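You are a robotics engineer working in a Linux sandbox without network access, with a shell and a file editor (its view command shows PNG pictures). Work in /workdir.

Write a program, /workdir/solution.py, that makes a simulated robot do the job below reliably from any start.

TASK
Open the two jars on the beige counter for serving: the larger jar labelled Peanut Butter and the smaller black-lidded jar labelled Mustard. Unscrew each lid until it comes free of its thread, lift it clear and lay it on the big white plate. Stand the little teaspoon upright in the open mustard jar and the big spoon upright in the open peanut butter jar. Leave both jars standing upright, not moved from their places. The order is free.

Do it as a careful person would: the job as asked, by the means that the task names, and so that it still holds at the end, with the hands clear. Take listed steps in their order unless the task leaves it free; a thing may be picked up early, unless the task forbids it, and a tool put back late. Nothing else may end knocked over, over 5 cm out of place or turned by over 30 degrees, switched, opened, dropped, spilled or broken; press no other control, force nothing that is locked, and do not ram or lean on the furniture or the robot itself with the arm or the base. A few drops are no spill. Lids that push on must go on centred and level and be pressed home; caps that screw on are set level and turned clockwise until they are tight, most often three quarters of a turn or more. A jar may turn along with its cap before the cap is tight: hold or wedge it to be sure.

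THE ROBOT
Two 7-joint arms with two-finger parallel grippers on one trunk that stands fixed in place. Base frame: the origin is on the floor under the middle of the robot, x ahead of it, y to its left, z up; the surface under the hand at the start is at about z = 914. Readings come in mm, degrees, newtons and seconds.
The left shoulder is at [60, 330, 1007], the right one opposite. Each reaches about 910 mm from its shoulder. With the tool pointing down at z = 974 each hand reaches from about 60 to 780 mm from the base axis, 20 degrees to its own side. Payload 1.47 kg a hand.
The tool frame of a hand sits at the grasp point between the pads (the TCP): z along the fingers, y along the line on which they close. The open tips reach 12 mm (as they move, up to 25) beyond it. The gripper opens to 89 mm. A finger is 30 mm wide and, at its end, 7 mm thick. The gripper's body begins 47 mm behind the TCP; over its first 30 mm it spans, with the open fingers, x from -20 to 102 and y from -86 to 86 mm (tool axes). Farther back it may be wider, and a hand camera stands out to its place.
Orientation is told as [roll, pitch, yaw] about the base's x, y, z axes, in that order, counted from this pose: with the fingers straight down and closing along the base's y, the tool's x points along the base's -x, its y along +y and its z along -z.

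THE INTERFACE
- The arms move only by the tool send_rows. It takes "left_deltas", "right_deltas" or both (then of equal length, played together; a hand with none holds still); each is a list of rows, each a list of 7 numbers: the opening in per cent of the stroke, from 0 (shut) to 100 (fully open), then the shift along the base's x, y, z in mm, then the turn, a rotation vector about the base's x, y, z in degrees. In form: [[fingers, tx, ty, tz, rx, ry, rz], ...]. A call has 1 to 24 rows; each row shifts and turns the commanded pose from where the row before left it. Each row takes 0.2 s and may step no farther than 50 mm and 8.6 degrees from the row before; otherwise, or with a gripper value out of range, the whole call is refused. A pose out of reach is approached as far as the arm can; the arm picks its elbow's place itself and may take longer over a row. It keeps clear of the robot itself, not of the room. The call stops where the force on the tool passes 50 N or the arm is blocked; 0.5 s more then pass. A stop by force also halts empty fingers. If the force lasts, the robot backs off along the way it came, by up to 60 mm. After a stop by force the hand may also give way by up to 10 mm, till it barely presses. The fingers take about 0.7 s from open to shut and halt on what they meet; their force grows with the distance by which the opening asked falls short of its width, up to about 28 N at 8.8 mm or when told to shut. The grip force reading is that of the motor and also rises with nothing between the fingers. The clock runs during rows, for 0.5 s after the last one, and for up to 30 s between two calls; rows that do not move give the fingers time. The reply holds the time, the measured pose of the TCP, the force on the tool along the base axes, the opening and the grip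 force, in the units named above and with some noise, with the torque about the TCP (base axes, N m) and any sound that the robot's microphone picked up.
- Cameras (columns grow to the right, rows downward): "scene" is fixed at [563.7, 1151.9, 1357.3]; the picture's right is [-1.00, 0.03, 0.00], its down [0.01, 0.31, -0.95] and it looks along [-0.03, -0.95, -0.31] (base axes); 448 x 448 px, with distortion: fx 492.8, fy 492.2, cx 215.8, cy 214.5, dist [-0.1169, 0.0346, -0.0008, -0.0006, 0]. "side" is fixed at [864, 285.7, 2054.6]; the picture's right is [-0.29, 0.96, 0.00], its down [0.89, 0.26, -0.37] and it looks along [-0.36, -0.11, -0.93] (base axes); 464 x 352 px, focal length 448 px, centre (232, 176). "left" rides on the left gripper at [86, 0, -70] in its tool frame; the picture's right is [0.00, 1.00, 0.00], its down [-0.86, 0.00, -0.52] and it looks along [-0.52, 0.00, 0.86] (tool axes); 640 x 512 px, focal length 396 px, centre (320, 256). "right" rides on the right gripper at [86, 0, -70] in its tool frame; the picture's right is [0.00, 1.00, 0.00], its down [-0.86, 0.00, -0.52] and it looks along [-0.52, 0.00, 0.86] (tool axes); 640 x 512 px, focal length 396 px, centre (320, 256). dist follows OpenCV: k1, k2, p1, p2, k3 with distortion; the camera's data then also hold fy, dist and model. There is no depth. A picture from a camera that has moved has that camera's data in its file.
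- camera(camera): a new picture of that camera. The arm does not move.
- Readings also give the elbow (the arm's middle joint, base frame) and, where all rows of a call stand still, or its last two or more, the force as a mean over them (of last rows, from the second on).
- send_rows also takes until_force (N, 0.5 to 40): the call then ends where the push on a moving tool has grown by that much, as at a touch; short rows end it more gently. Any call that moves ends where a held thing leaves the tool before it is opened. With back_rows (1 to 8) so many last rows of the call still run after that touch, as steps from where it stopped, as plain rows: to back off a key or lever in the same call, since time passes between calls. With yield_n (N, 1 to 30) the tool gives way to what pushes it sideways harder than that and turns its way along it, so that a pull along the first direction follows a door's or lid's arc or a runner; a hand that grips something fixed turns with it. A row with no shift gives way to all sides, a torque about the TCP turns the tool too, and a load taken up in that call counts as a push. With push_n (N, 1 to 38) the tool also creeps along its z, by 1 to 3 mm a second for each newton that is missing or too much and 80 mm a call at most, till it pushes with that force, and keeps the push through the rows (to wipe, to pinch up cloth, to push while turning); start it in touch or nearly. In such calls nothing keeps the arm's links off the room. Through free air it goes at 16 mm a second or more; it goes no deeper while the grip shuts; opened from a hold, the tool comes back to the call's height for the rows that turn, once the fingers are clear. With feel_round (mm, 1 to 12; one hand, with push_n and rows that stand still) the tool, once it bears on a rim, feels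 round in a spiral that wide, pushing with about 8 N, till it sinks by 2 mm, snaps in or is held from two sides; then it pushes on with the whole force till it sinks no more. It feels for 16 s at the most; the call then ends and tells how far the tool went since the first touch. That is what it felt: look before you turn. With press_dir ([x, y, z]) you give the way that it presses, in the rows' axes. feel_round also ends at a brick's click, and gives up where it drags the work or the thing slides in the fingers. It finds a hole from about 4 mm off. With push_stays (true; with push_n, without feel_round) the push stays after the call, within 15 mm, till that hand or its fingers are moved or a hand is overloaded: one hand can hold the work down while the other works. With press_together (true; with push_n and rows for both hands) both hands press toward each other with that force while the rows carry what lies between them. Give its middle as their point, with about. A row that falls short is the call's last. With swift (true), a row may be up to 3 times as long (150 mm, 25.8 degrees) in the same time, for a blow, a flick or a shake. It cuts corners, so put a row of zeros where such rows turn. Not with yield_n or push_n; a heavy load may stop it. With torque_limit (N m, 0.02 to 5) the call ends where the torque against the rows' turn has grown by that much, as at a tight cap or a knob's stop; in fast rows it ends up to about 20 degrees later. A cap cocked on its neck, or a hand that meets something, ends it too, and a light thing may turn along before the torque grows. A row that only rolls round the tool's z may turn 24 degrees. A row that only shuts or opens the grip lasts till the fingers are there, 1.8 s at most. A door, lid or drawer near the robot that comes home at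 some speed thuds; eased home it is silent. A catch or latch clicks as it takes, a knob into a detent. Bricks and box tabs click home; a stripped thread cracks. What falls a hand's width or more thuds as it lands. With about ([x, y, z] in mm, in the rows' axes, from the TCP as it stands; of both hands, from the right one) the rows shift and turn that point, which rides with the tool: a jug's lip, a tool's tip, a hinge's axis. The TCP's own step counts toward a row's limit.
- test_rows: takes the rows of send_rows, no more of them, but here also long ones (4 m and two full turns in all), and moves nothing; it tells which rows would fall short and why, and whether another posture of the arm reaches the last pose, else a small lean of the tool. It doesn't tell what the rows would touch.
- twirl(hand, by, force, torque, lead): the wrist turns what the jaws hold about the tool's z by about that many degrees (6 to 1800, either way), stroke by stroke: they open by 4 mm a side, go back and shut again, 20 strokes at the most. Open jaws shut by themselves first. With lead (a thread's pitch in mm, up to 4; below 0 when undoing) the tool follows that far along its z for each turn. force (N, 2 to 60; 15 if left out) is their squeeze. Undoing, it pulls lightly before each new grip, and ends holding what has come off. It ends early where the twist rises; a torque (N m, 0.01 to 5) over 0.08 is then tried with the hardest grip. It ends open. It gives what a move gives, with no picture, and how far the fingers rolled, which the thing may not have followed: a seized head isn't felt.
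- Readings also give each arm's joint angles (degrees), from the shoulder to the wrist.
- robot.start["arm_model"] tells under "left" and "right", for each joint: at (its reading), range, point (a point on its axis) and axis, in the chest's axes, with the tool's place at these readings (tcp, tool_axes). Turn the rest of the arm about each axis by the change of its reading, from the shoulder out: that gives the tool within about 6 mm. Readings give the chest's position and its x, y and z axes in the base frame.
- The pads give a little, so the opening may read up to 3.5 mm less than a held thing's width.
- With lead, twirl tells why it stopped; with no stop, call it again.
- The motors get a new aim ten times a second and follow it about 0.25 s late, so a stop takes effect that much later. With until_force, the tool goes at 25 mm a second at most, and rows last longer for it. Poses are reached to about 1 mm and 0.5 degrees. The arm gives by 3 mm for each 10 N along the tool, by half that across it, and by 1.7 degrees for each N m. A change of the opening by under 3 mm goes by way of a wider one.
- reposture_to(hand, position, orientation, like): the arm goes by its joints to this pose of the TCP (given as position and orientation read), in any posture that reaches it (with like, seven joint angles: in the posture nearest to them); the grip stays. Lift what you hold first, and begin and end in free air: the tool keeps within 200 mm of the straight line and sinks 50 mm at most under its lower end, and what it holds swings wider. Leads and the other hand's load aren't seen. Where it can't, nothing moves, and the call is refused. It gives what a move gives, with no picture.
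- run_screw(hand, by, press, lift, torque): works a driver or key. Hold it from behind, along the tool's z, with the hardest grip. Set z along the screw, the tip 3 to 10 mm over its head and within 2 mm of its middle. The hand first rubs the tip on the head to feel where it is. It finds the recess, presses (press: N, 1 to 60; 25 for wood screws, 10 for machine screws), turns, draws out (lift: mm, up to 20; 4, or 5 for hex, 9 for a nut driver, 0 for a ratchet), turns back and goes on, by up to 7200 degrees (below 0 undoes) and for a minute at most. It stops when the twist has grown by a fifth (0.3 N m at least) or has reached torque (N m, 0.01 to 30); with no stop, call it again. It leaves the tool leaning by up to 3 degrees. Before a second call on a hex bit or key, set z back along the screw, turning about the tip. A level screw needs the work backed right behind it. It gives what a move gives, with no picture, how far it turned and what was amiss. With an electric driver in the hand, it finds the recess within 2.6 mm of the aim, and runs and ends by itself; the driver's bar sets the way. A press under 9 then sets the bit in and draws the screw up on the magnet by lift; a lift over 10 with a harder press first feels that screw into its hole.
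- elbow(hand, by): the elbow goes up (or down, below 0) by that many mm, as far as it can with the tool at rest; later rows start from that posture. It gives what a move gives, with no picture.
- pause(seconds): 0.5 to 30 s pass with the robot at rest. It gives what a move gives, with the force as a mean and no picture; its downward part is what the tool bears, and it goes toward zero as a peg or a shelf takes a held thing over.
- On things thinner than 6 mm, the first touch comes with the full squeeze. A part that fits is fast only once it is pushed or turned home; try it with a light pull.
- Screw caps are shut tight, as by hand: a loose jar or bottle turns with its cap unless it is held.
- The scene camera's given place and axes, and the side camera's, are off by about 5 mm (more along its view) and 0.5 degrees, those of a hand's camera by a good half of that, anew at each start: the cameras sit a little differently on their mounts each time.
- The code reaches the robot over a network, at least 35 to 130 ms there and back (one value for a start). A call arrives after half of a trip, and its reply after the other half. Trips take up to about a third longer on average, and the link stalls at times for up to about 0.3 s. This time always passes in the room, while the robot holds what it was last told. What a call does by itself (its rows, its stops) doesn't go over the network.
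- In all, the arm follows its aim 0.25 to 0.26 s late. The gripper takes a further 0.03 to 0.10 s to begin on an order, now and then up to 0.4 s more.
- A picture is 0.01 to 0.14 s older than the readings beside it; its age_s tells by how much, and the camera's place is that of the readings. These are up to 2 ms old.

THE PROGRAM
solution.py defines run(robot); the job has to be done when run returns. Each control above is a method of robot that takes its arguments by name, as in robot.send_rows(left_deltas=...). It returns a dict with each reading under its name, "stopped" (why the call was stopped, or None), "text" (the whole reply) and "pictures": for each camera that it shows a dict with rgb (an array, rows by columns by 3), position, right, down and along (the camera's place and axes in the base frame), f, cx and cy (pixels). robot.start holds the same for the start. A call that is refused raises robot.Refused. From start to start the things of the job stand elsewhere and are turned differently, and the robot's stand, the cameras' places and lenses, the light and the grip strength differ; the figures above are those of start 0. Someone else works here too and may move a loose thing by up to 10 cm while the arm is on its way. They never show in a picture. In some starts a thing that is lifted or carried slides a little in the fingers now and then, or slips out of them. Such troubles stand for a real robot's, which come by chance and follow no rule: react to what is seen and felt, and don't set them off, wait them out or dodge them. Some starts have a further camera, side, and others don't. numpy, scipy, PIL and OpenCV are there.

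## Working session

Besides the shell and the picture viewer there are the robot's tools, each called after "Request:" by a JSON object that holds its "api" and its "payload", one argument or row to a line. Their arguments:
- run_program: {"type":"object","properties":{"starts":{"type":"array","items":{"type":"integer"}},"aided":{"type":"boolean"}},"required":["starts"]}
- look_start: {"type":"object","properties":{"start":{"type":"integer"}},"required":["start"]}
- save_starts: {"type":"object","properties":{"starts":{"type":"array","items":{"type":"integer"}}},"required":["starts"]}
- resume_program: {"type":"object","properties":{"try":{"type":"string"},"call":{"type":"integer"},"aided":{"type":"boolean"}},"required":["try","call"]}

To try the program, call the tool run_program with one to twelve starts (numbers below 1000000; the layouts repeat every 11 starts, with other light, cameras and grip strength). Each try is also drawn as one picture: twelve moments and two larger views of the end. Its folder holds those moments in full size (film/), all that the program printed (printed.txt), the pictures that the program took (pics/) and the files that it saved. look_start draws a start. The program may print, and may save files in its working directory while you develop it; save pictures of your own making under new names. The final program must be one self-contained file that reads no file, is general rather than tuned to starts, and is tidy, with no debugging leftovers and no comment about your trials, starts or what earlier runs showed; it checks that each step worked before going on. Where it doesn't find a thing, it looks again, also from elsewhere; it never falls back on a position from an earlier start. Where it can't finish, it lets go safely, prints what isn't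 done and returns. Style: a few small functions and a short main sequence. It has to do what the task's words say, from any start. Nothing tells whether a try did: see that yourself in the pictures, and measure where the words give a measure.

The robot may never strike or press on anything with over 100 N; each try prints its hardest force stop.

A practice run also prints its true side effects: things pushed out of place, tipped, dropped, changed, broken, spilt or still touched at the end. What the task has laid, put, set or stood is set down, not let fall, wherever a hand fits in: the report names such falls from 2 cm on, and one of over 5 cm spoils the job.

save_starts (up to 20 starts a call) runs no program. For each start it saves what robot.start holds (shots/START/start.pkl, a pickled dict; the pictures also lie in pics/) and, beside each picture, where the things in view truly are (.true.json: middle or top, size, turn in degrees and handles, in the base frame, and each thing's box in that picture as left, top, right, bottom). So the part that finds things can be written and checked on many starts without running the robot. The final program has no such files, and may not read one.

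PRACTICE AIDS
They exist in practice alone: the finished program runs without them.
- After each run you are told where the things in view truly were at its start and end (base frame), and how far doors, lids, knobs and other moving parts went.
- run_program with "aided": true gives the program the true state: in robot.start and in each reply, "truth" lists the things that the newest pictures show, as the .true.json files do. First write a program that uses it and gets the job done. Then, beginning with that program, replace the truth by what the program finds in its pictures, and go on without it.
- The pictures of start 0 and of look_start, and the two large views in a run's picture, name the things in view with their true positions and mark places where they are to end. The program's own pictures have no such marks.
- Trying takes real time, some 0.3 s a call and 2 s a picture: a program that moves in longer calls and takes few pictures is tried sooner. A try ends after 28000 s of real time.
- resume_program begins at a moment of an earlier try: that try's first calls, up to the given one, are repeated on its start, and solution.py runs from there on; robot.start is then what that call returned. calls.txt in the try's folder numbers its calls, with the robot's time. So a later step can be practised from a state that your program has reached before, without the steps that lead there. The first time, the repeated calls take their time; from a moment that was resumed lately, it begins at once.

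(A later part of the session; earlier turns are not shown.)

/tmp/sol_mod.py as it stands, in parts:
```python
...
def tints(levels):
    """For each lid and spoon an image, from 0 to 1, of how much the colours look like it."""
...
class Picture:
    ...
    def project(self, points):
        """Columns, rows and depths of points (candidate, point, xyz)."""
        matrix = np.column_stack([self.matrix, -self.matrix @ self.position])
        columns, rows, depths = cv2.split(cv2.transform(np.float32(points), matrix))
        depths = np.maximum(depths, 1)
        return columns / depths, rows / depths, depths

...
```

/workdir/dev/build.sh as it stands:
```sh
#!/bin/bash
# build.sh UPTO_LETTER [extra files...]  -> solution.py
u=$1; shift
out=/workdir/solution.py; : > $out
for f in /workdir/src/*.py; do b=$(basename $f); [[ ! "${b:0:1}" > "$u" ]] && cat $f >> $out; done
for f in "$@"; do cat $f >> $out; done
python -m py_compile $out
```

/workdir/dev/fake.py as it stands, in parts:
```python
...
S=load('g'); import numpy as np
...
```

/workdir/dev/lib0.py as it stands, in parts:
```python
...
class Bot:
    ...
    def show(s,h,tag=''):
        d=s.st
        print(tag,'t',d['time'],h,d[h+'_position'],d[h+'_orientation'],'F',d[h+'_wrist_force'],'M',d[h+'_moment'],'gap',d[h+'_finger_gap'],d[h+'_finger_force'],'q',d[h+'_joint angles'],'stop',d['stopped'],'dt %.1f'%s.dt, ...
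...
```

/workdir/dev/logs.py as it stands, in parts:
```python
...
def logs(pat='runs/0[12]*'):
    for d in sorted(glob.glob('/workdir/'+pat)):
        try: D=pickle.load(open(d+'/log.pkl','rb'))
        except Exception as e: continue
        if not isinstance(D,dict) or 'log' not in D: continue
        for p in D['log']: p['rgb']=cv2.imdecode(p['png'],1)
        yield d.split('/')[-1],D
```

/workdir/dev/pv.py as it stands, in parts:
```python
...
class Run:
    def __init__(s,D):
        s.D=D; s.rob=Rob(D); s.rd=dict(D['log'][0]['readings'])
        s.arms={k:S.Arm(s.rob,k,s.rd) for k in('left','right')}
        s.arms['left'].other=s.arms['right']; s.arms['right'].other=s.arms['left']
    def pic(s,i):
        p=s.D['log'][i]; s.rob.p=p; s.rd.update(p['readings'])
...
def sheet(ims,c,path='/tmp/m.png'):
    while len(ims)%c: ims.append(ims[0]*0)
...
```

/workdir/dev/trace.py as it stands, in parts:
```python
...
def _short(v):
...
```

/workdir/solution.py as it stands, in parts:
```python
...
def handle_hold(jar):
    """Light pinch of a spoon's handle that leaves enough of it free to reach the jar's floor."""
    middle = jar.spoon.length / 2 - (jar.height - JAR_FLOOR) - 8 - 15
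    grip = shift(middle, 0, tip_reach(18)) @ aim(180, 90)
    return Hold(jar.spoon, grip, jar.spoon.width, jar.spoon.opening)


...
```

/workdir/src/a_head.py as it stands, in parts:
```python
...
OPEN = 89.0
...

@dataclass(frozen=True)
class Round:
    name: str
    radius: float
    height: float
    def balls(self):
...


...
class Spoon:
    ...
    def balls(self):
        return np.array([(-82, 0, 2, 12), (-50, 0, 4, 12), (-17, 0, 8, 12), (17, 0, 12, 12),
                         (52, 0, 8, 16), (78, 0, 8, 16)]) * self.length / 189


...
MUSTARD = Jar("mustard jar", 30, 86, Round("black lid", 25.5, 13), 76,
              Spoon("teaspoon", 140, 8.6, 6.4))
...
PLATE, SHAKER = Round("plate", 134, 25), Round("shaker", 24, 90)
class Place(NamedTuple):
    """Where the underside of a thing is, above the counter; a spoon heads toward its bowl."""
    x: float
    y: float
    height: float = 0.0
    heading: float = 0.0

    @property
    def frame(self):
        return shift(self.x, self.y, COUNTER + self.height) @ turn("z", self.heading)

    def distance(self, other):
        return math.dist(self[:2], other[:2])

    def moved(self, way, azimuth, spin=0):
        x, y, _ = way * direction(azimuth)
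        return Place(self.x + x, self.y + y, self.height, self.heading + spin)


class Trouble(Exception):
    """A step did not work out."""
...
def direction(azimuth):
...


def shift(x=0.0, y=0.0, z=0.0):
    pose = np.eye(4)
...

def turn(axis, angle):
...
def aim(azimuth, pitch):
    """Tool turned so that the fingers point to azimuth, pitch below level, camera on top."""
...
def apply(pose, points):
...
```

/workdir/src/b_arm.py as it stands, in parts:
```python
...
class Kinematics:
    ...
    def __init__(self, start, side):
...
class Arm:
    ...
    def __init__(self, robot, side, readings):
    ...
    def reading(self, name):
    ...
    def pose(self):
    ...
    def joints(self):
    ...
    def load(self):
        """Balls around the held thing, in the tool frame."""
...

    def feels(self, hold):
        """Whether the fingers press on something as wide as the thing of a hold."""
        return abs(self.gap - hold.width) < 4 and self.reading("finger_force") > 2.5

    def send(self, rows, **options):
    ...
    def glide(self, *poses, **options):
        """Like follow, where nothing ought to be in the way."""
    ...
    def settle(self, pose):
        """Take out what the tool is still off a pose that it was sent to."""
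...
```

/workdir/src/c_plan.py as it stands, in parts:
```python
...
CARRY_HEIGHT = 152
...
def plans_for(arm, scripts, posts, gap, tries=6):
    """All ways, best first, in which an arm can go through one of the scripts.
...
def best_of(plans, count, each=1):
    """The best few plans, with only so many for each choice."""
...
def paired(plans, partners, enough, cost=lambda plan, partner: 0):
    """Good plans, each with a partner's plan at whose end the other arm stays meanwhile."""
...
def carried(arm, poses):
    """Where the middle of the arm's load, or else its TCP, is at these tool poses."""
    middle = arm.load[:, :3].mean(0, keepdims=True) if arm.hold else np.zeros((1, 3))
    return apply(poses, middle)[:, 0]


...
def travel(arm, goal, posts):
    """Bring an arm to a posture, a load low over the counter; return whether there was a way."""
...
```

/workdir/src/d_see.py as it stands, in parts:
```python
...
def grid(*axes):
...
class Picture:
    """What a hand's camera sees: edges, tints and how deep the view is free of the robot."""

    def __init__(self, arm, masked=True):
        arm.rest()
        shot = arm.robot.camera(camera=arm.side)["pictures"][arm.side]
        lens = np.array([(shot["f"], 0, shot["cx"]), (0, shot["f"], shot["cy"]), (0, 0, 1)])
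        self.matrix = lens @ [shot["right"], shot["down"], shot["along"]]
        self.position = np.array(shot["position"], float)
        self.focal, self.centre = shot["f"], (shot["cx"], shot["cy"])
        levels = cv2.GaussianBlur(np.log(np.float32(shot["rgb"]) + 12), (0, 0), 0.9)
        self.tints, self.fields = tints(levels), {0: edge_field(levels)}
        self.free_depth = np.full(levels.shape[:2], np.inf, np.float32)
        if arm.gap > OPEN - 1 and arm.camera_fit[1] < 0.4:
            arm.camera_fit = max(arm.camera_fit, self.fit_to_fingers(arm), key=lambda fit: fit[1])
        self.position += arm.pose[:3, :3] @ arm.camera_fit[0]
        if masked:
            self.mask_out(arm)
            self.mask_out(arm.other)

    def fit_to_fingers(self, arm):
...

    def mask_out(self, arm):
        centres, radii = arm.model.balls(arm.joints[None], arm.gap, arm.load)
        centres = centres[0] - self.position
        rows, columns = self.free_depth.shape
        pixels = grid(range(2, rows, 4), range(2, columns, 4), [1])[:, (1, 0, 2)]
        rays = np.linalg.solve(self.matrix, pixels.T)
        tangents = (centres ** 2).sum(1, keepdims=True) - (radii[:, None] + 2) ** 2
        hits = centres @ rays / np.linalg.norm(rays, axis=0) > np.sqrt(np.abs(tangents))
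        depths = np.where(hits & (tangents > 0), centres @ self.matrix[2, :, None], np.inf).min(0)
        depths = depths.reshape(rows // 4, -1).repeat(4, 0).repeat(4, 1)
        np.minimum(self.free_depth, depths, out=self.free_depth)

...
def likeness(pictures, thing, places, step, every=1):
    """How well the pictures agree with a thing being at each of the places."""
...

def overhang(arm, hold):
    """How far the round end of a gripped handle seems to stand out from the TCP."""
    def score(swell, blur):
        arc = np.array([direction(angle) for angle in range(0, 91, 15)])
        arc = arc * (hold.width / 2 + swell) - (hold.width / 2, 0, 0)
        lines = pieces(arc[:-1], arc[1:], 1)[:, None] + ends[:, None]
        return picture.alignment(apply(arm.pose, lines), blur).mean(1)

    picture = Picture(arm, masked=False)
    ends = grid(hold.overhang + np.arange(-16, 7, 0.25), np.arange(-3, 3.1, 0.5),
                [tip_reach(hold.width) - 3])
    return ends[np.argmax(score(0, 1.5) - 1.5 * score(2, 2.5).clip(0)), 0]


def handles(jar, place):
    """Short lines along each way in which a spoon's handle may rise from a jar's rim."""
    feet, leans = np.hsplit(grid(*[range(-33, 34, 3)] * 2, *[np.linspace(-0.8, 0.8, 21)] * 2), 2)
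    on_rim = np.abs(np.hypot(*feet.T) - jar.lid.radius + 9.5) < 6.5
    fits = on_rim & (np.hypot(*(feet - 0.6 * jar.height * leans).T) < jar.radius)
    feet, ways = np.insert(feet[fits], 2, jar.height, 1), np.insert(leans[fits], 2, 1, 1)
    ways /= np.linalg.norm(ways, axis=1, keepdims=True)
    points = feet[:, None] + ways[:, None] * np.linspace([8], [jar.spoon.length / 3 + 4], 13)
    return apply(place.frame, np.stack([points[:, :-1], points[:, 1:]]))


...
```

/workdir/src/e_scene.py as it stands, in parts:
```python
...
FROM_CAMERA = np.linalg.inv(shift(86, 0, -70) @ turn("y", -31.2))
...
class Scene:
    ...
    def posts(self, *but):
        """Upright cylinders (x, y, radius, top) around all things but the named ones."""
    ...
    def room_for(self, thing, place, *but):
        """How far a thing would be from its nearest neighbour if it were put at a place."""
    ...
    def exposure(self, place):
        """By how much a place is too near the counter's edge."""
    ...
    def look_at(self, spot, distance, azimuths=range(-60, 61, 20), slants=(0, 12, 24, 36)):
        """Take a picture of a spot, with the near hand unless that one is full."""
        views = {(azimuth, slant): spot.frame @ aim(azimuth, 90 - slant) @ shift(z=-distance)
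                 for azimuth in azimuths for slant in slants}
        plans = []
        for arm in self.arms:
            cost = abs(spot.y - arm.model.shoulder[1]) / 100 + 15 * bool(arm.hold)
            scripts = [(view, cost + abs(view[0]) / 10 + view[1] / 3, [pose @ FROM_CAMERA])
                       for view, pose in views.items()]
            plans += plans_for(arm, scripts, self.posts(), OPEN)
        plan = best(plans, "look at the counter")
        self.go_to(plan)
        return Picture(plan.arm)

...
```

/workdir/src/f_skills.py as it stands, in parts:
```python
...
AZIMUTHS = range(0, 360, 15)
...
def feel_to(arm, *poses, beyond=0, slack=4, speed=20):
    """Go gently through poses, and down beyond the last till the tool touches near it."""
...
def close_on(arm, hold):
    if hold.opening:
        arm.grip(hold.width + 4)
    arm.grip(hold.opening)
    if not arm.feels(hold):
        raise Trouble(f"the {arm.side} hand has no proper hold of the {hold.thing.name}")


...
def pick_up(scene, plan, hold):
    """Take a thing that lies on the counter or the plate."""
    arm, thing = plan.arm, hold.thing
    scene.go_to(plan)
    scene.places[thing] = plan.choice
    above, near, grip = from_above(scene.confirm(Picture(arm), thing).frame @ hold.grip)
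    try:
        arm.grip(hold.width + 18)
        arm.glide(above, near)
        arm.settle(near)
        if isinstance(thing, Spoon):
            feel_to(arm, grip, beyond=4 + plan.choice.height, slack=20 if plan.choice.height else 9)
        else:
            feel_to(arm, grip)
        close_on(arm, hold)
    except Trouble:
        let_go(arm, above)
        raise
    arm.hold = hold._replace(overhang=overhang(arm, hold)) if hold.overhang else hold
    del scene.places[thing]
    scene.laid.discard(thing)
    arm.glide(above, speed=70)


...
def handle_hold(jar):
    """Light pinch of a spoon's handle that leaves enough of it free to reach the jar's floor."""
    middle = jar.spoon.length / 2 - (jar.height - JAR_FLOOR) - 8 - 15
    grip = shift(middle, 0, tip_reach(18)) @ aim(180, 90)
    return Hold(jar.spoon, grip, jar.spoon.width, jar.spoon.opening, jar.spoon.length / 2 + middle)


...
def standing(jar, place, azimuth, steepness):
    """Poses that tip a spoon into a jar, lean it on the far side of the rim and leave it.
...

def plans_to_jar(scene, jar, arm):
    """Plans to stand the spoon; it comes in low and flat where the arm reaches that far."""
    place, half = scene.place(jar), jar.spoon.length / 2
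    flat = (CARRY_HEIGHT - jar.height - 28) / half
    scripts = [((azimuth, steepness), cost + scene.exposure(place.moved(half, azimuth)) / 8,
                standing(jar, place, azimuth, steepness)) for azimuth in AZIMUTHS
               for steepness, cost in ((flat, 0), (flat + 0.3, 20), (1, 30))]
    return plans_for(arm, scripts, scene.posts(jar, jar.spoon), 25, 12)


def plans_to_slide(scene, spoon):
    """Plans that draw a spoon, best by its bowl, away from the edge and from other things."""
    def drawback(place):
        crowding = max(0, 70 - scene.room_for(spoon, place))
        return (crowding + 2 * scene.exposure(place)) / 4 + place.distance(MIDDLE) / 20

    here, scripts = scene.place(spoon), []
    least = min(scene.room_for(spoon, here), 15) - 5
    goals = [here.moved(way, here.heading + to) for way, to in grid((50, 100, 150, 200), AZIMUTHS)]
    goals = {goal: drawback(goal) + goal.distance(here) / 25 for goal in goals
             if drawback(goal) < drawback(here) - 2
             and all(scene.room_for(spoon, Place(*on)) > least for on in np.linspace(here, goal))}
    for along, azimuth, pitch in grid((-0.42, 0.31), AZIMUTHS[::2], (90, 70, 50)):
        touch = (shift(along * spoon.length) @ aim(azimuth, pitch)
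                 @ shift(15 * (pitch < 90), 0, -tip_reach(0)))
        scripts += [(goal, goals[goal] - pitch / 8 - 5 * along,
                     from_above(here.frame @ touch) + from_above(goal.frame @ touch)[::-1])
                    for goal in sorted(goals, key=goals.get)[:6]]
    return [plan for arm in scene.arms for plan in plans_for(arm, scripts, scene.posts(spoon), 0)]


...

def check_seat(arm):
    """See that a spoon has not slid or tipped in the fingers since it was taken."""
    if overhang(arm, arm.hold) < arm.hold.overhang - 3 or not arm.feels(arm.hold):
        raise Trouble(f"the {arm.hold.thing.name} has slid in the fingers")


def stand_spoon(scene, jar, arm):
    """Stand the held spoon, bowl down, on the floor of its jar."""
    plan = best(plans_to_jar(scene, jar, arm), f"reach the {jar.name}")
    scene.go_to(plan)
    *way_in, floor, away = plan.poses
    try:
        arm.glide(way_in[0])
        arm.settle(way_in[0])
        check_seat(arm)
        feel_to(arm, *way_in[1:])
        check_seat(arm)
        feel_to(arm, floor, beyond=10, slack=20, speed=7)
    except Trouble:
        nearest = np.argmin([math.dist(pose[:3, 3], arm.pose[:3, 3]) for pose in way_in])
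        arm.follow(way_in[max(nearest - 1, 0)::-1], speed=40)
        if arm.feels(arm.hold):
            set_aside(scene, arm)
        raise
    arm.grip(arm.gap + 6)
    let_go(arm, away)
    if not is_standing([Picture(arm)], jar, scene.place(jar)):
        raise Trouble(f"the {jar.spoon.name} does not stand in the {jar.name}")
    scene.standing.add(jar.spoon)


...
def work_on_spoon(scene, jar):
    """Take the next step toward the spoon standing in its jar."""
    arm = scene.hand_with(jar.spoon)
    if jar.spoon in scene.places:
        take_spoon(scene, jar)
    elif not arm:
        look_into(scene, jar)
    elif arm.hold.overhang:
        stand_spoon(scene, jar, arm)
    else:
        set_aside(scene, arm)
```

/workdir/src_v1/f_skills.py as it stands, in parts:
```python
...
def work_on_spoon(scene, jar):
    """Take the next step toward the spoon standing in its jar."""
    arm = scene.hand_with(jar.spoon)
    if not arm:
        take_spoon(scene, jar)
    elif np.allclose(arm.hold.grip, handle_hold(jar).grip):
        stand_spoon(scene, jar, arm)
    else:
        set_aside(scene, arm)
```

```bash
cd /workdir; cp -r src bak/src_050; cp bak/src_047/b_arm.py src/b_arm.py
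python - <<'E'
import re
def sub(f,a,b):
    s=open('src/'+f).read(); assert s.count(a)==1,(f,a,s.count(a)); open('src/'+f,'w').write(s.replace(a,b))
def cut(f,a,b,new=''):
    s=open('src/'+f).read(); i=s.index(a); j=s.index(b,i); open('src/'+f,'w').write(s[:i]+new+s[j:])

cut('a_head.py','        return np.array([(-82, 0, 2, 12)','\n\n@dataclass(frozen=True)\nclass Jar','''        """Balls along the spoon; the last is where its bowl hangs if it tips in the fingers."""
        return np.array([(-82, 0, 2, 12), (-50, 0, 4, 12), (-17, 0, 8, 12), (17, 0, 12, 12),
                         (52, 0, 8, 16), (78, 0, 8, 16), (78, 0, -20, 16)]) * self.length / 189
''')
sub('b_arm.py','''    def feels(self, hold):
        """Whether the fingers press on something as wide as the thing of a hold."""
        return abs(self.gap - hold.width) < 4 and self.reading("finger_force") > 2.5
''','''    @property
    def pinches(self):
        """Whether the fingers press on something between them."""
        return self.gap > 1.5 and self.reading("finger_force") > 2.5
''')
sub('c_plan.py','''    middle = arm.load[:, :3].mean(0, keepdims=True) if arm.hold else np.zeros((1, 3))
    return apply(poses, middle)[:, 0]
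''','''    middle = np.linalg.inv(arm.hold.grip) @ shift(z=7) if arm.hold else shift()
    return (poses @ middle)[:, :3, 3]
''')
sub('d_see.py','def __init__(self, arm, masked=True):','def __init__(self, arm, shows_load=False):')
sub('d_see.py','''        if masked:
            self.mask_out(arm)
            self.mask_out(arm.other)
''','''        self.mask_out(arm, arm.load)
        self.mask_out(arm.other, () if shows_load else arm.other.load)

    def moved(self, pose):
        """The same picture of a room that has been moved by a pose."""
        picture = copy(self)
        picture.matrix, picture.position = self.matrix @ pose[:3, :3].T, apply(pose, self.position)[0]
        return picture
''')
sub('d_see.py','''    def mask_out(self, arm):
        centres, radii = arm.model.balls(arm.joints[None], arm.gap, arm.load)''','''    def mask_out(self, arm, load):
        centres, radii = arm.model.balls(arm.joints[None], arm.gap, load)''')
cut('d_see.py','def overhang(','def handles(','''def sag(picture, arm):
    """How far the tip of the spoon in a hand has sunk from its place; 0 if that does not show."""
    spoon, fits = arm.hold.thing, [(0.15, 0)]
    slides = grid(range(-12, 25, 3), (-3, 0, 3), range(-26, 7, 2), [0])
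    for angle in range(-6, 31, 3):
        frame = turn("y", angle) @ np.linalg.inv(arm.hold.grip)
        level = picture.moved(Place(0, 0).frame @ np.linalg.inv(arm.pose @ frame))
        tips = apply(arm.hold.grip @ frame, slides[:, :3] + (spoon.length / 2, 0, 0))
        fits += zip(likeness([level], spoon, slides, 2), -tips[:, 2])
    return max(fits)[1]


''')
sub('e_scene.py','''        views = {(azimuth, slant): spot.frame @ aim(azimuth, 90 - slant) @ shift(z=-distance)
                 for azimuth in azimuths for slant in slants}
''','''        views = {(azimuth, slant): spot.frame @ aim(azimuth, 90 - slant) @ shift(z=-distance)
                 for azimuth in azimuths for slant in slants}
''')
sub('f_skills.py','''    if not arm.feels(hold):
''','''    if not arm.pinches or abs(arm.gap - hold.width) > 4:
''')
sub('f_skills.py','arm.hold = hold._replace(overhang=overhang(arm, hold)) if hold.overhang else hold','arm.hold = hold')
sub('f_skills.py',', jar.spoon.opening, jar.spoon.length / 2 + middle)',', jar.spoon.opening)')
sub('f_skills.py','elif arm.hold.overhang:','elif np.allclose(arm.hold.grip, handle_hold(jar).grip):')
cut('f_skills.py','def plans_to_jar(','def plans_to_slide(','''def plans_to_jar(scene, jar, arm):
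    """Plans to stand the spoon; it comes from beside the jar, flat where the arm reaches so far."""
    place, half, scripts = scene.place(jar), jar.spoon.length / 2, []
    flat = (CARRY_HEIGHT - jar.height - 28) / half
    for azimuth, side in itertools.product(AZIMUTHS, (-90, 90)):
        over = place.moved(half, azimuth, azimuth + 180)
        beside = over.moved(half, azimuth + side)
        risk = (max(scene.exposure(over), scene.exposure(beside)) / 8
                + max(0, 20 - scene.room_for(jar.spoon, beside, jar, PLATE)))
        for steepness, cost in ((flat, 0), (flat + 0.3, 20), (1, 30)):
            poses = standing(jar, place, azimuth, steepness)
            first = shift(*half * direction(azimuth + side)) @ poses[0]
            scripts.append(((azimuth, side, steepness), cost + risk, [first, *poses]))
    return plans_for(arm, scripts, scene.posts(jar, jar.spoon), 25, 12)


def plans_to_watch(scene, arm):
    """Plans for the other hand to look at the spoon in a hand, half from the side."""
    middle = carried(arm, arm.pose[None])[0]
    centres, radii = arm.model.balls(arm.joints[None], arm.gap)
    bowl, scripts = apply(arm.pose, arm.load[:, :3])[-3], []
    for view in itertools.product(AZIMUTHS, range(10, 61, 10), (300, 380, 460)):
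        camera = shift(*middle) @ aim(*view[:2]) @ shift(z=-view[2])
        slant = np.abs(camera[:3, 2] @ arm.pose[:3, 1:3]).min()
        if slant > 0.45 and (cdist(np.linspace(bowl, camera[:3, 3]), centres[0]) > radii + 20).all():
            scripts.append((view, view[2] / 20 - 30 * slant, [camera @ FROM_CAMERA]))
    return plans_for(arm.other, scripts, scene.posts(), OPEN)


''')
cut('f_skills.py','def check_seat(','def stand_spoon(','''def check_seat(scene, plan):
    """See, where the other hand gets a view, that a spoon has not slid in the fingers."""
    arm = plan.arm
    for pair in paired([plan], best_of(plans_to_watch(scene, arm), 60), 60)[-1:]:
        if (travel(arm.other, pair.partner.joints[0], scene.posts())
                and sag(Picture(arm.other, shows_load=True), arm) > 22):
            raise Trouble(f"the {arm.hold.thing.name} has slid in the fingers")


''')
sub('f_skills.py','''        arm.glide(way_in[0])
        arm.settle(way_in[0])
        check_seat(arm)
        feel_to(arm, *way_in[1:])
        check_seat(arm)
''','''        check_seat(scene, plan)
        arm.glide(*way_in[:2], speed=60)
        arm.settle(way_in[1])
        feel_to(arm, *way_in[2:])
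''')
sub('f_skills.py','        if arm.feels(arm.hold):\n','        if arm.pinches:\n')
sub('g_main.py','not arm.feels(arm.hold)','not arm.pinches')
E
grep -n "feels\|overhang" src/*; dev/build.sh g; awk 'length>100' solution.py; cat dev/fake.py
```

```text
        picture.matrix, picture.position = self.matrix @ pose[:3, :3].T, apply(pose, self.position)[0]
        if slant > 0.45 and (cdist(np.linspace(bowl, camera[:3, 3]), centres[0]) > radii + 20).all():
"""kinematic stand-in for the robot, to test the planning on many layouts"""
import sys,time,math,io,contextlib; sys.path.insert(0,'/workdir/dev')
from load import *
S=load('g'); import numpy as np
from scipy.spatial.transform import Rotation as Rot
ns=dict(S.__dict__); exec(open('/workdir/dev/aided.py').read(),ns); S.truth_places=ns['truth_places']
exec(open('/workdir/dev/trace.py').read(),S.__dict__)
class Fake:
    class Refused(Exception): pass
    def __init__(s,st,places):
        s.start=st; s.K={h:S.Kinematics(st,h) for h in('left','right')}; s.q={h:np.array(st[h+'_joint angles']) for h in s.K}
        s.cmd={h:s.K[h].poses(s.q[h][None])[0] for h in s.K}; s.gap={h:89. for h in s.K}; s.t=0; s.worst=99; s.high=0; s.lim=99; s.calls=0; s.places=places; s.near=min(374,min(p.x for p in places.values())-46)
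    def out(s):
        s.calls+=1; d={'stopped':None,'time':s.t}
        for h in s.K:
            P=s.K[h].poses(s.q[h][None])[0]
            d.update({h+'_position':P[:3,3],h+'_orientation':Rot.from_matrix(P[:3,:3]@S.TOOL_DOWN).as_euler('xyz',degrees=True),h+'_joint angles':s.q[h],h+'_finger_gap':s.gap[h],h+'_mean force':[0,0,0],h+'_finger_force':20,h+'_moment':[0,0,0],h+'_wrist_force':[0,0,0]})
        return d
    def check(s):
        d=S.distance_between(*[s.K[h].balls(s.q[h][None],s.gap[h]) for h in s.K])[0,0]; 
        if d<s.worst:
            import inspect; s.worst=d; s.where=[f'{f.function}:{f.lineno}' for f in inspect.stack()[2:9] if 'sol_mod' in f.filename][1:] if d<5 else getattr(s,'where','')
        for a in SC[-1].arms if SC else ():
            if a.hold: s.high=max(s.high,S.carried(a,s.K[a.side].poses(s.q[a.side][None]))[0,2]-914)
        for h in s.K:
            l=np.minimum(s.q[h]-s.K[h].limits[:,0],s.K[h].limits[:,1]-s.q[h]).min()
            if l<min(3,s.lim):
                import inspect; s.where=(h,s.q[h].round(),[f'{f.function}:{f.lineno}' for f in inspect.stack()[2:9] if 'sol_mod' in f.filename][1:])
            s.lim=min(s.lim,l)
    def send_rows(s,left_deltas=None,right_deltas=None,**k):
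        h='left' if left_deltas else 'right'
        for r in left_deltas or right_deltas:
            assert np.linalg.norm(r[1:4])<=50 and np.linalg.norm(r[4:])<=8.6 and 0<=r[0]<=100,r
            c=s.cmd[h].copy(); c[:3,3]+=r[1:4]; c[:3,:3]=Rot.from_rotvec(r[4:],degrees=True).as_matrix()@c[:3,:3]; s.cmd[h]=c
            s.q[h]=s.K[h].solve(s.q[h][None],c[None],3)[0][0]; s.t+=.2
            if r[0]>0: s.gap[h]=r[0]*.89
            s.check()
        s.t+=.6; return s.out()
    def reposture_to(s,hand,position,orientation,like):
        q0=s.q[hand]; s.t+=.6+np.abs(like-q0).max()/50
        for f in np.linspace(0,1,12): s.q[hand]=q0+(np.array(like)-q0)*f; s.check()
        s.cmd[hand]=s.K[hand].poses(s.q[hand][None])[0]; return s.out()
    def pause(s,seconds): s.t+=seconds; return s.out()
def close_on(arm,hold): arm.opening=0; arm.robot.gap[arm.side]=hold.width; arm.grip(0)
S.close_on=close_on
_feel=S.feel_to
S.feel_to=lambda arm,*poses,beyond=0,slack=4,speed=20:_feel(arm,*poses,slack=slack)
S.overhang=lambda arm,hold:hold.overhang
def ttf(arm,lid,stroke):
    for i in range(5):
        if i: arm.grip(arm.gap+14); arm.glide(*stroke[::-1],spin=40)
        close_on(arm,lid); arm.glide(*stroke[1:],spin=30)
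S.turn_till_free=ttf
S.Picture=lambda arm:arm
S.find_near=lambda p,t,place:place
S.find_grip=lambda p,arm:arm.hold.grip
S.is_standing=lambda *a:True
SC=[]
_i=S.Scene.__init__
def ini(self,r): _i(self,r); SC.append(self)
S.Scene.__init__=ini
_sv=S.Scene.survey
def sv(self): self.old=dict(self.places); _sv(self)
S.Scene.survey=sv
NEAR={}
S.find_edges=lambda pics: np.array([(-1,0,pics[0].robot.near),(1,0,-1000),(0,1,-700),(0,-1,-700)],float)
S.find_all=lambda pics,edges,loose: SC[-1].old or {S.SHAKER:S.Place(2000,0)}|dict(pics[0].robot.places)
SHK={0:(682,-200),4:(850,-35)}
def layout(seed):
    s=seed%11; th=truth(s)
    if s+11<20: th.update({k:v for k,v in truth(s+11).items() if k not in th})
    P=S.truth_places(th.values())
    if s in SHK: P[S.SHAKER]=S.Place(*SHK[s])
    if seed>=11:
        rng=np.random.default_rng(seed); sc=S.Scene.__new__(S.Scene); sc.places=P; sc.standing=set(); sc.arms=()
        for k in rng.permutation(5)[:3]:
            t=[S.MUSTARD,S.PEANUT,S.PLATE,S.MUSTARD.spoon,S.PEANUT.spoon][k]
            for _ in range(30):
                n=P[t].moved(rng.uniform(30,100),rng.uniform(0,360),rng.uniform(-180,180) if k>2 else 0)
                if sc.room_for(t,n,getattr(t,'lid',None))>35 and 330<n.x<900:
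                    P[t]=n
                    if k<2: P[t.lid]=n._replace(height=t.lid_seat)
                    break
    return pickle.load(open(f'/workdir/shots/{seed%20}/start.pkl','rb')),P
if __name__=='__main__':
    import warnings; warnings.simplefilter('ignore')
    verbose='-v' in sys.argv
    for seed in [int(a) for a in sys.argv[1:] if a!='-v']:
        S.RNG=np.random.default_rng(seed); st,P=layout(seed); r=Fake(st,P); buf=io.StringIO(); t=time.process_time()
        with contextlib.redirect_stdout(buf):
            try: S.run(r)
            except S.Trouble as e: print('Trouble FINAL',e)
        sc=SC[-1]; txt=buf.getvalue()
        print('seed',seed,'lids',[sc.on_plate(j.lid) for j in S.JARS],'spoons',len(sc.standing),'time %.0f calls %d cpu %.0f armroom %.0f limit %.0f'%(r.t,r.calls,time.process_time()-t,r.worst,r.lim),r.where,'high %.0f'%r.high,'aside',txt.count('set_aside'),'shift',txt.count('shift_spoon'),dict(S.Counter(l[9:] for l in txt.splitlines() if l.startswith('Trouble'))),flush=True)
        if verbose: print({k.name:np.round(v).tolist() for k,v in P.items()}); print('\n'.join(l for l in txt.splitlines() if 'stroke' not in l))
```

```bash
cd /workdir; cat > dev/ed.py <<'E'
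def sub(f,a,b):
    s=open('/workdir/'+f).read(); assert s.count(a)==1,(f,a,s.count(a)); open('/workdir/'+f,'w').write(s.replace(a,b))
def cut(f,a,b,new=''):
    s=open('/workdir/'+f).read(); i=s.index(a); j=s.index(b,i); open('/workdir/'+f,'w').write(s[:i]+new+s[j:])
E
PYTHONPATH=dev python - <<'E'
from ed import *
sub('src/d_see.py','''        picture.matrix, picture.position = self.matrix @ pose[:3, :3].T, apply(pose, self.position)[0]
''','''        picture.matrix = self.matrix @ pose[:3, :3].T
        picture.position = apply(pose, self.position)[0]
''')
cut('src/f_skills.py','def plans_to_watch(','def plans_to_slide(','''def plans_to_watch(scene, arm):
    """Plans for the other hand to look at the bowl of a held spoon, half from the side."""
    centres, radii = arm.model.balls(arm.joints[None], arm.gap)
    bowl, scripts = apply(arm.pose, arm.load[:, :3])[-3], []
    for view in itertools.product(AZIMUTHS, range(10, 71, 15), (300, 380, 460), AZIMUTHS[::6]):
        azimuth, pitch, distance, roll = view
        camera = shift(*bowl) @ aim(azimuth, pitch) @ shift(z=-distance) @ turn("z", roll)
        slant = np.abs(camera[:3, 2] @ arm.pose[:3, 1:3]).min()
        in_sight = (cdist(np.linspace(bowl, camera[:3, 3]), centres[0]) > radii + 20).all()
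        if slant > 0.45 and in_sight:
            scripts.append((view, distance / 20 - 30 * slant, [camera @ FROM_CAMERA]))
    return plans_for(arm.other, scripts, scene.posts(), OPEN, 4)


''')
sub('dev/fake.py','S.overhang=lambda arm,hold:hold.overhang\n','''def _sag(p,arm): print('WATCHED'); return 0
S.sag=_sag
_pd=S.paired
def _paired(a,b,e,*k):
    r=_pd(a,b,e,*k)
    if e==60: print('   watch',len(b),S._short(r[-1]) if r else None)
    return r
S.paired=_paired
''')
sub('dev/fake.py','S.Picture=lambda arm:arm','S.Picture=lambda arm,**k:arm')
sub('dev/fake.py',"'aside',txt","'watched',txt.count('WATCHED'),[l[9:] for l in txt.splitlines() if l.startswith('   watch')],'aside',txt")
E
cat dev/load.py; export OMP_NUM_THREADS=1 OPENBLAS_NUM_THREADS=1; (python dev/fake.py 0 1 2 3 4 5 > /tmp/f1.txt 2>&1 &  python dev/fake.py 6 7 8 9 10 > /tmp/f2.txt 2>&1; wait); cat /tmp/f1.txt /tmp/f2.txt
```

```text
import glob,sys,pickle,json,types
def load(upto='z'):
    src=''.join(open(f).read() for f in sorted(glob.glob('/workdir/src/*.py')) if f.split('/')[-1][0]<=upto)
    m=types.ModuleType('sol_mod'); sys.modules['sol_mod']=m
    import linecache; linecache.cache['sol_mod.py']=(len(src),None,src.splitlines(True),'sol_mod.py')
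    exec(compile(src,'sol_mod.py','exec'),m.__dict__)
    return m
def truth(s):
    th={}
    for f in glob.glob(f'/workdir/shots/{s}/pics/*.true.json'):
        for t in json.load(open(f))['things']:
            n=t['name']
            if n=='lid': n='black lid' if t['size'][0]<60 else 'orange lid'
            th[n]=t
    return th
seed 0 lids [True, True] spoons 2 time 254 calls 145 cpu 16 armroom 16 limit 22  high 153 watched 2 ['60 <left [345, 90, 1.0] merit -14.4><right [45, 40, 460, 270] merit -4.8>', '44 <left [255, 90, 0.0] merit -42.4><right [15, 55, 460, 270] merit -8.9>'] aside 0 shift 0 {}
seed 1 lids [True, True] spoons 2 time 267 calls 160 cpu 13 armroom 11 limit 28  high 153 watched 1 ['60 <right [285, 90, 1.0] merit -6.7><left [240, 25, 300, 270] merit 3.3>', '60 None'] aside 0 shift 1 {}
seed 2 lids [True, True] spoons 2 time 254 calls 145 cpu 11 armroom 15 limit 18  high 180 watched 1 ['3 None', '60 <left [345, 90, 0.0] merit -29.7><right [45, 40, 460, 270] merit -4.5>'] aside 0 shift 0 {}
seed 3 lids [True, True] spoons 2 time 267 calls 158 cpu 12 armroom 13 limit 12  high 153 watched 1 ['60 <right [300, -90, 1.0] merit -7.2><left [255, 25, 460, 270] merit -4.7>', '60 None'] aside 0 shift 0 {}
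seed 4 lids [True, True] spoons 2 time 248 calls 143 cpu 11 armroom 8 limit 32  high 153 watched 2 ['60 <left [45, -90, 1.0] merit -0.8><right [90, 25, 300, 0] merit 3.1>', '60 <left [30, 90, 0.0] merit -18.0><right [105, 40, 460, 90] merit -4.8>'] aside 0 shift 0 {}
seed 5 lids [True, True] spoons 2 time 272 calls 161 cpu 15 armroom 16 limit 24  high 153 watched 2 ['60 <right [285, 90, 1.0] merit -4.6><left [240, 25, 300, 270] merit 2.7>', '56 <left [75, -90, 0.0] merit -2.6><right [120, 25, 300, 90] merit -0.5>'] aside 0 shift 1 {}
seed 6 lids [True, True] spoons 2 time 254 calls 147 cpu 16 armroom 16 limit 12  high 153 watched 2 ['60 <right [315, 90, 1.0] merit 0.4><left [255, 40, 300, 0] merit 3.6>', '60 <left [60, -90, 0.0] merit 1.2><right [120, 40, 300, 90] merit 4.2>'] aside 0 shift 0 {}
seed 7 lids [True, True] spoons 2 time 288 calls 166 cpu 22 armroom 16 limit 32  high 153 watched 2 ['60 <right [330, 90, 1.0] merit -7.5><left [255, 40, 300, 0] merit 3.4>', '60 <left [30, -90, 0.0] merit -8.9><right [105, 40, 300, 0] merit 4.0>'] aside 0 shift 1 {}
seed 8 lids [True, True] spoons 2 time 299 calls 174 cpu 20 armroom 11 limit 15  high 221 watched 1 ['60 <right [300, -90, 1.0] merit -12.9><left [240, 40, 460, 0] merit -4.1>', '60 None'] aside 0 shift 1 {}
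seed 9 lids [True, True] spoons 2 time 255 calls 150 cpu 14 armroom 12 limit 19  high 153 watched 1 ['60 None', '60 <left [15, -90, 0.0] merit -3.5><right [90, 40, 300, 0] merit 4.0>'] aside 0 shift 0 {}
seed 10 lids [True, True] spoons 2 time 279 calls 164 cpu 29 armroom 10 limit 13  high 153 watched 2 ['60 <right [300, 90, 1.0] merit -5.7><left [240, 40, 300, 0] merit 3.2>', '36 <left [255, 90, 0.0] merit -11.5><right [15, 40, 460, 0] merit -9.2>'] aside 0 shift 1 {}
```

```bash
cd /workdir; PYTHONPATH=dev python - <<'E'
from ed import *
sub('src/f_skills.py','best_of(plans_to_watch(scene, arm), 60), 60)','plans_to_watch(scene, arm), 60)')
E
export OMP_NUM_THREADS=1 OPENBLAS_NUM_THREADS=1; (python dev/fake.py 1 2 3 -v > /tmp/f1.txt 2>&1 &  python dev/fake.py 8 9 0 -v > /tmp/f2.txt 2>&1; wait); cat /tmp/f1.txt /tmp/f2.txt | grep -v "put_down\|plan_unscr" | cut -c1-420
```

```text
seed 1 lids [True, True] spoons 2 time 267 calls 160 cpu 17 armroom 11 limit 28  high 153 watched 1 ['270 <right [285, 90, 1.0] merit -6.7><left [240, 25, 300, 270] merit 3.3>', '168 None'] aside 0 shift 1 {}
{'peanut butter jar': [651.0, 298.0, 0.0, 0.0], 'plate': [689.0, 30.0, 0.0, 0.0], 'mustard jar': [423.0, -221.0, 0.0, 0.0], 'teaspoon': [565.0, -275.0, 0.0, 46.0], 'big spoon': [801.0, 497.0, 0.0, -90.0], 'black lid': [423.0, -221.0, 76.0, 0.0], 'orange lid': [651.0, 298.0, 93.0, 0.0]}
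[168] pick_up <right [565.0, -275.0, 0, 46.0] merit -2.7> hold teaspoon ->  cpu 0.2 
   to jar <right [285, 90, 1.0] merit -10.0> [ 13.  -5.  10. 106. -32.  85. 102.] [ 33.  19.  31. 107. -59. 127. 141.]
   watch 270 <right [285, 90, 1.0] merit -6.7><left [240, 25, 300, 270] merit 3.3>
WATCHED
[190] stand_spoon mustard jar right ->  cpu 1.8 z 1055.7 gap 89.0
[202] pick_up <left [801.0, 497.0, 0, -90.0] merit -17.4><left [630, 480, 0.0, -90.0] merit -8.8> hold big spoon ->  cpu 0.1 
[211] shift_spoon peanut butter jar ->  cpu 0.9 
[223] pick_up <left [630, 480, 0.0, -90.0] merit -1.4> hold big spoon ->  cpu 0.1 
   watch 168 None
[249] stand_spoon peanut butter jar left ->  cpu 1.2 z 1079.2 gap 89.0
The job is done.
seed 2 lids [True, True] spoons 2 time 254 calls 145 cpu 15 armroom 15 limit 18  high 180 watched 1 ['8 None', '347 <left [345, 90, 0.0] merit -29.7><right [45, 40, 460, 270] merit -4.5>'] aside 0 shift 0 {}
{'peanut butter jar': [351.0, -162.0, 0.0, 0.0], 'plate': [751.0, 63.0, 0.0, 0.0], 'mustard jar': [392.0, -295.0, 0.0, 0.0], 'teaspoon': [630.0, -485.0, 0.0, 171.0], 'big spoon': [536.0, 195.0, 0.0, 104.0], 'orange lid': [351.0, -162.0, 93.0, 0.0], 'black lid': [392.0, -295.0, 76.0, 0.0]}
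[169] pick_up <right [630.0, -485.0, 0, 171.0] merit -2.8> hold teaspoon ->  cpu 0.1 
   to jar <right [105, -90, 1.0] merit -10.0> [  -7.  -12.    6.  112.   33.   90. -109.] [ -22.   17.  -17.  107.   50.  128. -144.]
   watch 8 None
[191] stand_spoon mustard jar right ->  cpu 1.4 z 1055.7 gap 89.0
[204] pick_up <left [536.0, 195.0, 0, 104.0] merit -2.2> hold big spoon ->  cpu 0.1 
   to jar <left [345, 90, 0.0] merit -25.2> [ 66.   7. -17.  92. -15.  60.  40.] [ 88.  -3.  -1. 130. -94.  71. 127.]
   watch 347 <left [345, 90, 0.0] merit -29.7><right [45, 40, 460, 270] merit -4.5>
WATCHED
[233] stand_spoon peanut butter jar left ->  cpu 1.3 z 1079.2 gap 89.0
The job is done.
seed 3 lids [True, True] spoons 2 time 267 calls 158 cpu 15 armroom 13 limit 12  high 153 watched 1 ['223 <right [300, -90, 1.0] merit -7.2><left [255, 25, 460, 270] merit -4.7>', '185 None'] aside 0 shift 0 {}
{'peanut butter jar': [547.0, 302.0, 0.0, 0.0], 'plate': [797.0, 179.0, 0.0, 0.0], 'mustard jar': [642.0, -176.0, 0.0, 0.0], 'teaspoon': [419.0, -318.0, 0.0, 35.0], 'big spoon': [517.0, 549.0, 0.0, 10.0], 'black lid': [642.0, -176.0, 76.0, 0.0], 'orange lid': [547.0, 302.0, 93.0, 0.0]}
[169] slide_spoon teaspoon <left [504.0, -137.0, 0, 35.0] merit -8.8> ->  cpu 0.3 
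[183] pick_up <right [504.0, -137.0, 0, 35.0] merit -12.4> hold teaspoon ->  cpu 0.1 
   watch 223 <right [300, -90, 1.0] merit -7.2><left [255, 25, 460, 270] merit -4.7>
WATCHED
[207] stand_spoon mustard jar right ->  cpu 1.2 z 1055.7 gap 89.0
[221] pick_up <left [517.0, 549.0, 0, 10.0] merit -4.4> hold big spoon ->  cpu 0.1 
   watch 185 None
[249] stand_spoon peanut butter jar left ->  cpu 1.3 z 1079.2 gap 89.0
The job is done.
seed 8 lids [True, True] spoons 2 time 299 calls 174 cpu 27 armroom 11 limit 15  high 221 watched 1 ['301 <right [300, -90, 1.0] merit -12.9><left [240, 40, 460, 0] merit -4.1>', '180 None'] aside 0 shift 1 {}
{'peanut butter jar': [601.0, -205.0, 0.0, 0.0], 'plate': [681.0, 91.0, 0.0, 0.0], 'mustard jar': [473.0, -172.0, 0.0, 0.0], 'teaspoon': [446.0, -499.0, 0.0, 150.0], 'big spoon': [611.0, 340.0, 0.0, -25.0], 'black lid': [473.0, -172.0, 76.0, 0.0], 'orange lid': [601.0, -205.0, 93.0, 0.0]}
[178] slide_spoon teaspoon <right [546.0, -326.0, 0, 150.0] merit -16.0> ->  cpu 0.3 
[192] pick_up <right [546.0, -326.0, 0, 150.0] merit -1.0> hold teaspoon ->  cpu 0.2 
   to jar <right [300, -90, 1.0] merit -8.8> [ 20. -22.   5. 123. -32.  78.  92.] [ 41.  17.  25. 109. -67. 116. 135.]
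   watch 301 <right [300, -90, 1.0] merit -12.9><left [240, 40, 460, 0] merit -4.1>
WATCHED
[214] stand_spoon mustard jar right ->  cpu 1.8 z 1055.7 gap 89.0
[231] pick_up <left [611.0, 340.0, 0, -25.0] merit -17.3><left [510, 180, 0.0, 65.0] merit -13.7> hold big spoon ->  cpu 0.1 
[243] shift_spoon peanut butter jar ->  cpu 0.6 
[257] pick_up <right [510, 180, 0.0, 65.0] merit -2.6> hold big spoon ->  cpu 0.2 
   to jar <right [285, -90, 0.0] merit -13.9> [ 29.  -1. -27.  99.  -9.  80.  78.] [ 62.  39. -26.  76. -57. 105. 115.]
   watch 180 None
[281] stand_spoon peanut butter jar right ->  cpu 7.5 z 1079.2 gap 89.0
The job is done.
seed 9 lids [True, True] spoons 2 time 279 calls 163 cpu 40 armroom 12 limit 9  high 153 watched 2 ['167 <right [270, -90, 1.0] merit -33.5><left [315, 10, 460, 0] merit -31.8>', '399 <left [15, -90, 0.0] merit -3.4><right [90, 40, 300, 0] merit 3.9>'] aside 0 shift 0 {}
{'peanut butter jar': [377.0, 4.0, 0.0, 0.0], 'plate': [822.0, 30.0, 0.0, 0.0], 'mustard jar': [585.0, -318.0, 0.0, 0.0], 'teaspoon': [685.0, -426.0, 0.0, 16.0], 'big spoon': [522.0, 292.0, 0.0, -129.0], 'orange lid': [377.0, 4.0, 93.0, 0.0], 'black lid': [585.0, -318.0, 76.0, 0.0]}
[169] pick_up <right [685.0, -426.0, 0, 16.0] merit -2.6> hold teaspoon ->  cpu 0.1 
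   watch 167 <right [270, -90, 1.0] merit -33.5><left [315, 10, 460, 0] merit -31.8>
   folded left [ 55. -13.   5. 134. -99.  84.  98.] [  61.  -13.    3.  140. -109.   84.  111.] off [-10.  -0.   9.  -0.   1.  -2.   1.]
   folded left [ 49. -13.   7. 129. -89.  83.  85.] [  61.  -13.    3.  140. -109.   84.  111.] off [-10.  -0.   9.  -0.   1.  -2.   1.]
   folded left [ 36. -13.  11. 117. -70.  82.  59.] [  61.  -13.    3.  140. -109.   84.  111.] off [-10.  -0.   9.  -0.   1.  -2.   1.]
   folded left [  61.  -13.    3.  140. -109.   84.  111.] [  68.  -13.    0.  145. -118.   85.  123.] off [-14.  -0.  13.  -0.   1.  -3.   1.]
   folded left [  68.  -13.    0.  145. -118.   85.  123.] [  74.  -13.   -2.  151. -128.   85.  136.] off [-18.  -0.  18.  -0.   2.  -3.   2.]
   folded left [  61.  -13.    3.  140. -109.   84.  111.] [  74.  -13.   -2.  151. -128.   85.  136.] off [-18.  -0.  18.  -0.   2.  -3.   2.]
   folded left [  74.  -13.   -2.  151. -128.   85.  136.] [  80.  -13.   -4.  157. -138.   86.  149.] off [-22.  -0.  22.  -0.   2.  -3.   3.]
   folded left [  80.  -13.   -4.  157. -138.   86.  149.] [  86.  -13.   -6.  162. -148.   87.  162.] off [-25.  -0.  26.  -1.   3.  -3.   4.]
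   folded left [  74.  -13.   -2.  151. -128.   85.  136.] [  86.  -13.   -6.  162. -148.   87.  162.] off [-25.  -0.  26.  -1.   3.  -3.   4.]
   folded left [  61.  -13.    3.  140. -109.   84.  111.] [  86.  -13.   -6.  162. -148.   87.  162.] off [-25.  -0.  26.  -1.   3.  -3.   4.]
   folded left [ 36. -13.  11. 117. -70.  82.  59.] [  86.  -13.   -6.  162. -148.   87.  162.] off [-25.  -0.  26.  -1.   3.  -3.   4.]
WATCHED
[207] stand_spoon mustard jar right ->  cpu 2.1 z 1055.7 gap 89.0
[230] pick_up <left [522.0, 292.0, 0, -129.0] merit -1.7> hold big spoon ->  cpu 0.1 
   watch 399 <left [15, -90, 0.0] merit -3.4><right [90, 40, 300, 0] merit 3.9>
WATCHED
[258] stand_spoon peanut butter jar left ->  cpu 1.2 z 1079.2 gap 89.0
The job is done.
seed 0 lids [True, True] spoons 2 time 254 calls 145 cpu 14 armroom 16 limit 22  high 153 watched 2 ['331 <left [345, 90, 1.0] merit -14.4><right [45, 40, 460, 270] merit -4.8>', '120 <left [255, 90, 0.0] merit -42.5><right [15, 55, 460, 270] merit -9.0>'] aside 0 shift 0 {}
{'peanut butter jar': [521.0, 149.0, 0.0, 0.0], 'plate': [736.0, 91.0, 0.0, 0.0], 'mustard jar': [407.0, -148.0, 0.0, 0.0], 'teaspoon': [487.0, -46.0, 0.0, 21.0], 'big spoon': [629.0, 481.0, 0.0, 67.0], 'black lid': [407.0, -148.0, 76.0, 0.0], 'orange lid': [521.0, 149.0, 93.0, 0.0], 'shaker': [682.0, -200.0, 0.0, 0.0]}
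[173] pick_up <left [487.0, -46.0, 0, 21.0] merit -6.0> hold teaspoon ->  cpu 0.1 
   to jar <left [345, 90, 1.0] merit -9.6> [ 54.   6.  -4.  99. -23.  49.  46.] [  73.   -3.    7.  134. -100.   66.  131.]
   watch 331 <left [345, 90, 1.0] merit -14.4><right [45, 40, 460, 270] merit -4.8>
WATCHED
[198] stand_spoon mustard jar left ->  cpu 1.1 z 1055.7 gap 89.0
[213] pick_up <left [629.0, 481.0, 0, 67.0] merit -2.7> hold big spoon ->  cpu 0.1 
   watch 120 <left [255, 90, 0.0] merit -42.5><right [15, 55, 460, 270] merit -9.0>
WATCHED
[237] stand_spoon peanut butter jar left ->  cpu 1.1 z 1079.2 gap 89.0
The job is done.
```

```bash
cd /workdir/dev; cat logs.py; cat > p31.py <<'E'
from pv import *
ims=[]
for pat in sys.argv[1:]:
 for name,D in logs(pat):
    R=Run(D); [R.pic(i) for i in range(4)]
    for i,p in enumerate(D['log']):
        if 'tag' not in p and p['by'][0] not in('overhang','has_slid','stand_spoon'): continue
        if p['readings'][p['side']+'_finger_gap']>20: continue
        P=R.pic(i); arm=R.arms[p['side']]
        if not arm.hold: continue
        th=arm.hold.thing
        tip=np.array([(-105 if th==S.MUSTARD.spoon else -127.5,0,25-.045*th.length+22)])
        c,r,_=P.project(S.apply(arm.pose,tip)[None]); c,r=int(c[0,0]),int(r[0,0])
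        t=P.tints['counter']
        im=p['rgb'][...,::-1].copy(); v=t[min(r-4,503):,c-8:c+9].mean()
        cv2.rectangle(im,(c-9,min(r-4,503)-1),(c+9,512),(0,255,0),1)
        im=np.vstack([im[412:,240:400],np.uint8(255*t[462:,240:400,None].repeat(3,2))]); im=cv2.resize(im,None,fx=1.2,fy=1.2)
        cv2.putText(im,f'{name[-3:]} {i} {v:.2f}',(2,14),0,.55,(0,0,255),2); ims.append(im)
sheet(ims,10)
E
export OMP_NUM_THREADS=1; python p31.py 'runs/049*' 'runs/050*'
```

```text
import pickle,glob,cv2,numpy as np
def logs(pat='runs/0[12]*'):
    for d in sorted(glob.glob('/workdir/'+pat)):
        try: D=pickle.load(open(d+'/log.pkl','rb'))
        except Exception as e: continue
        if not isinstance(D,dict) or 'log' not in D: continue
        for p in D['log']: p['rgb']=cv2.imdecode(p['png'],1)
        yield d.split('/')[-1],D
```

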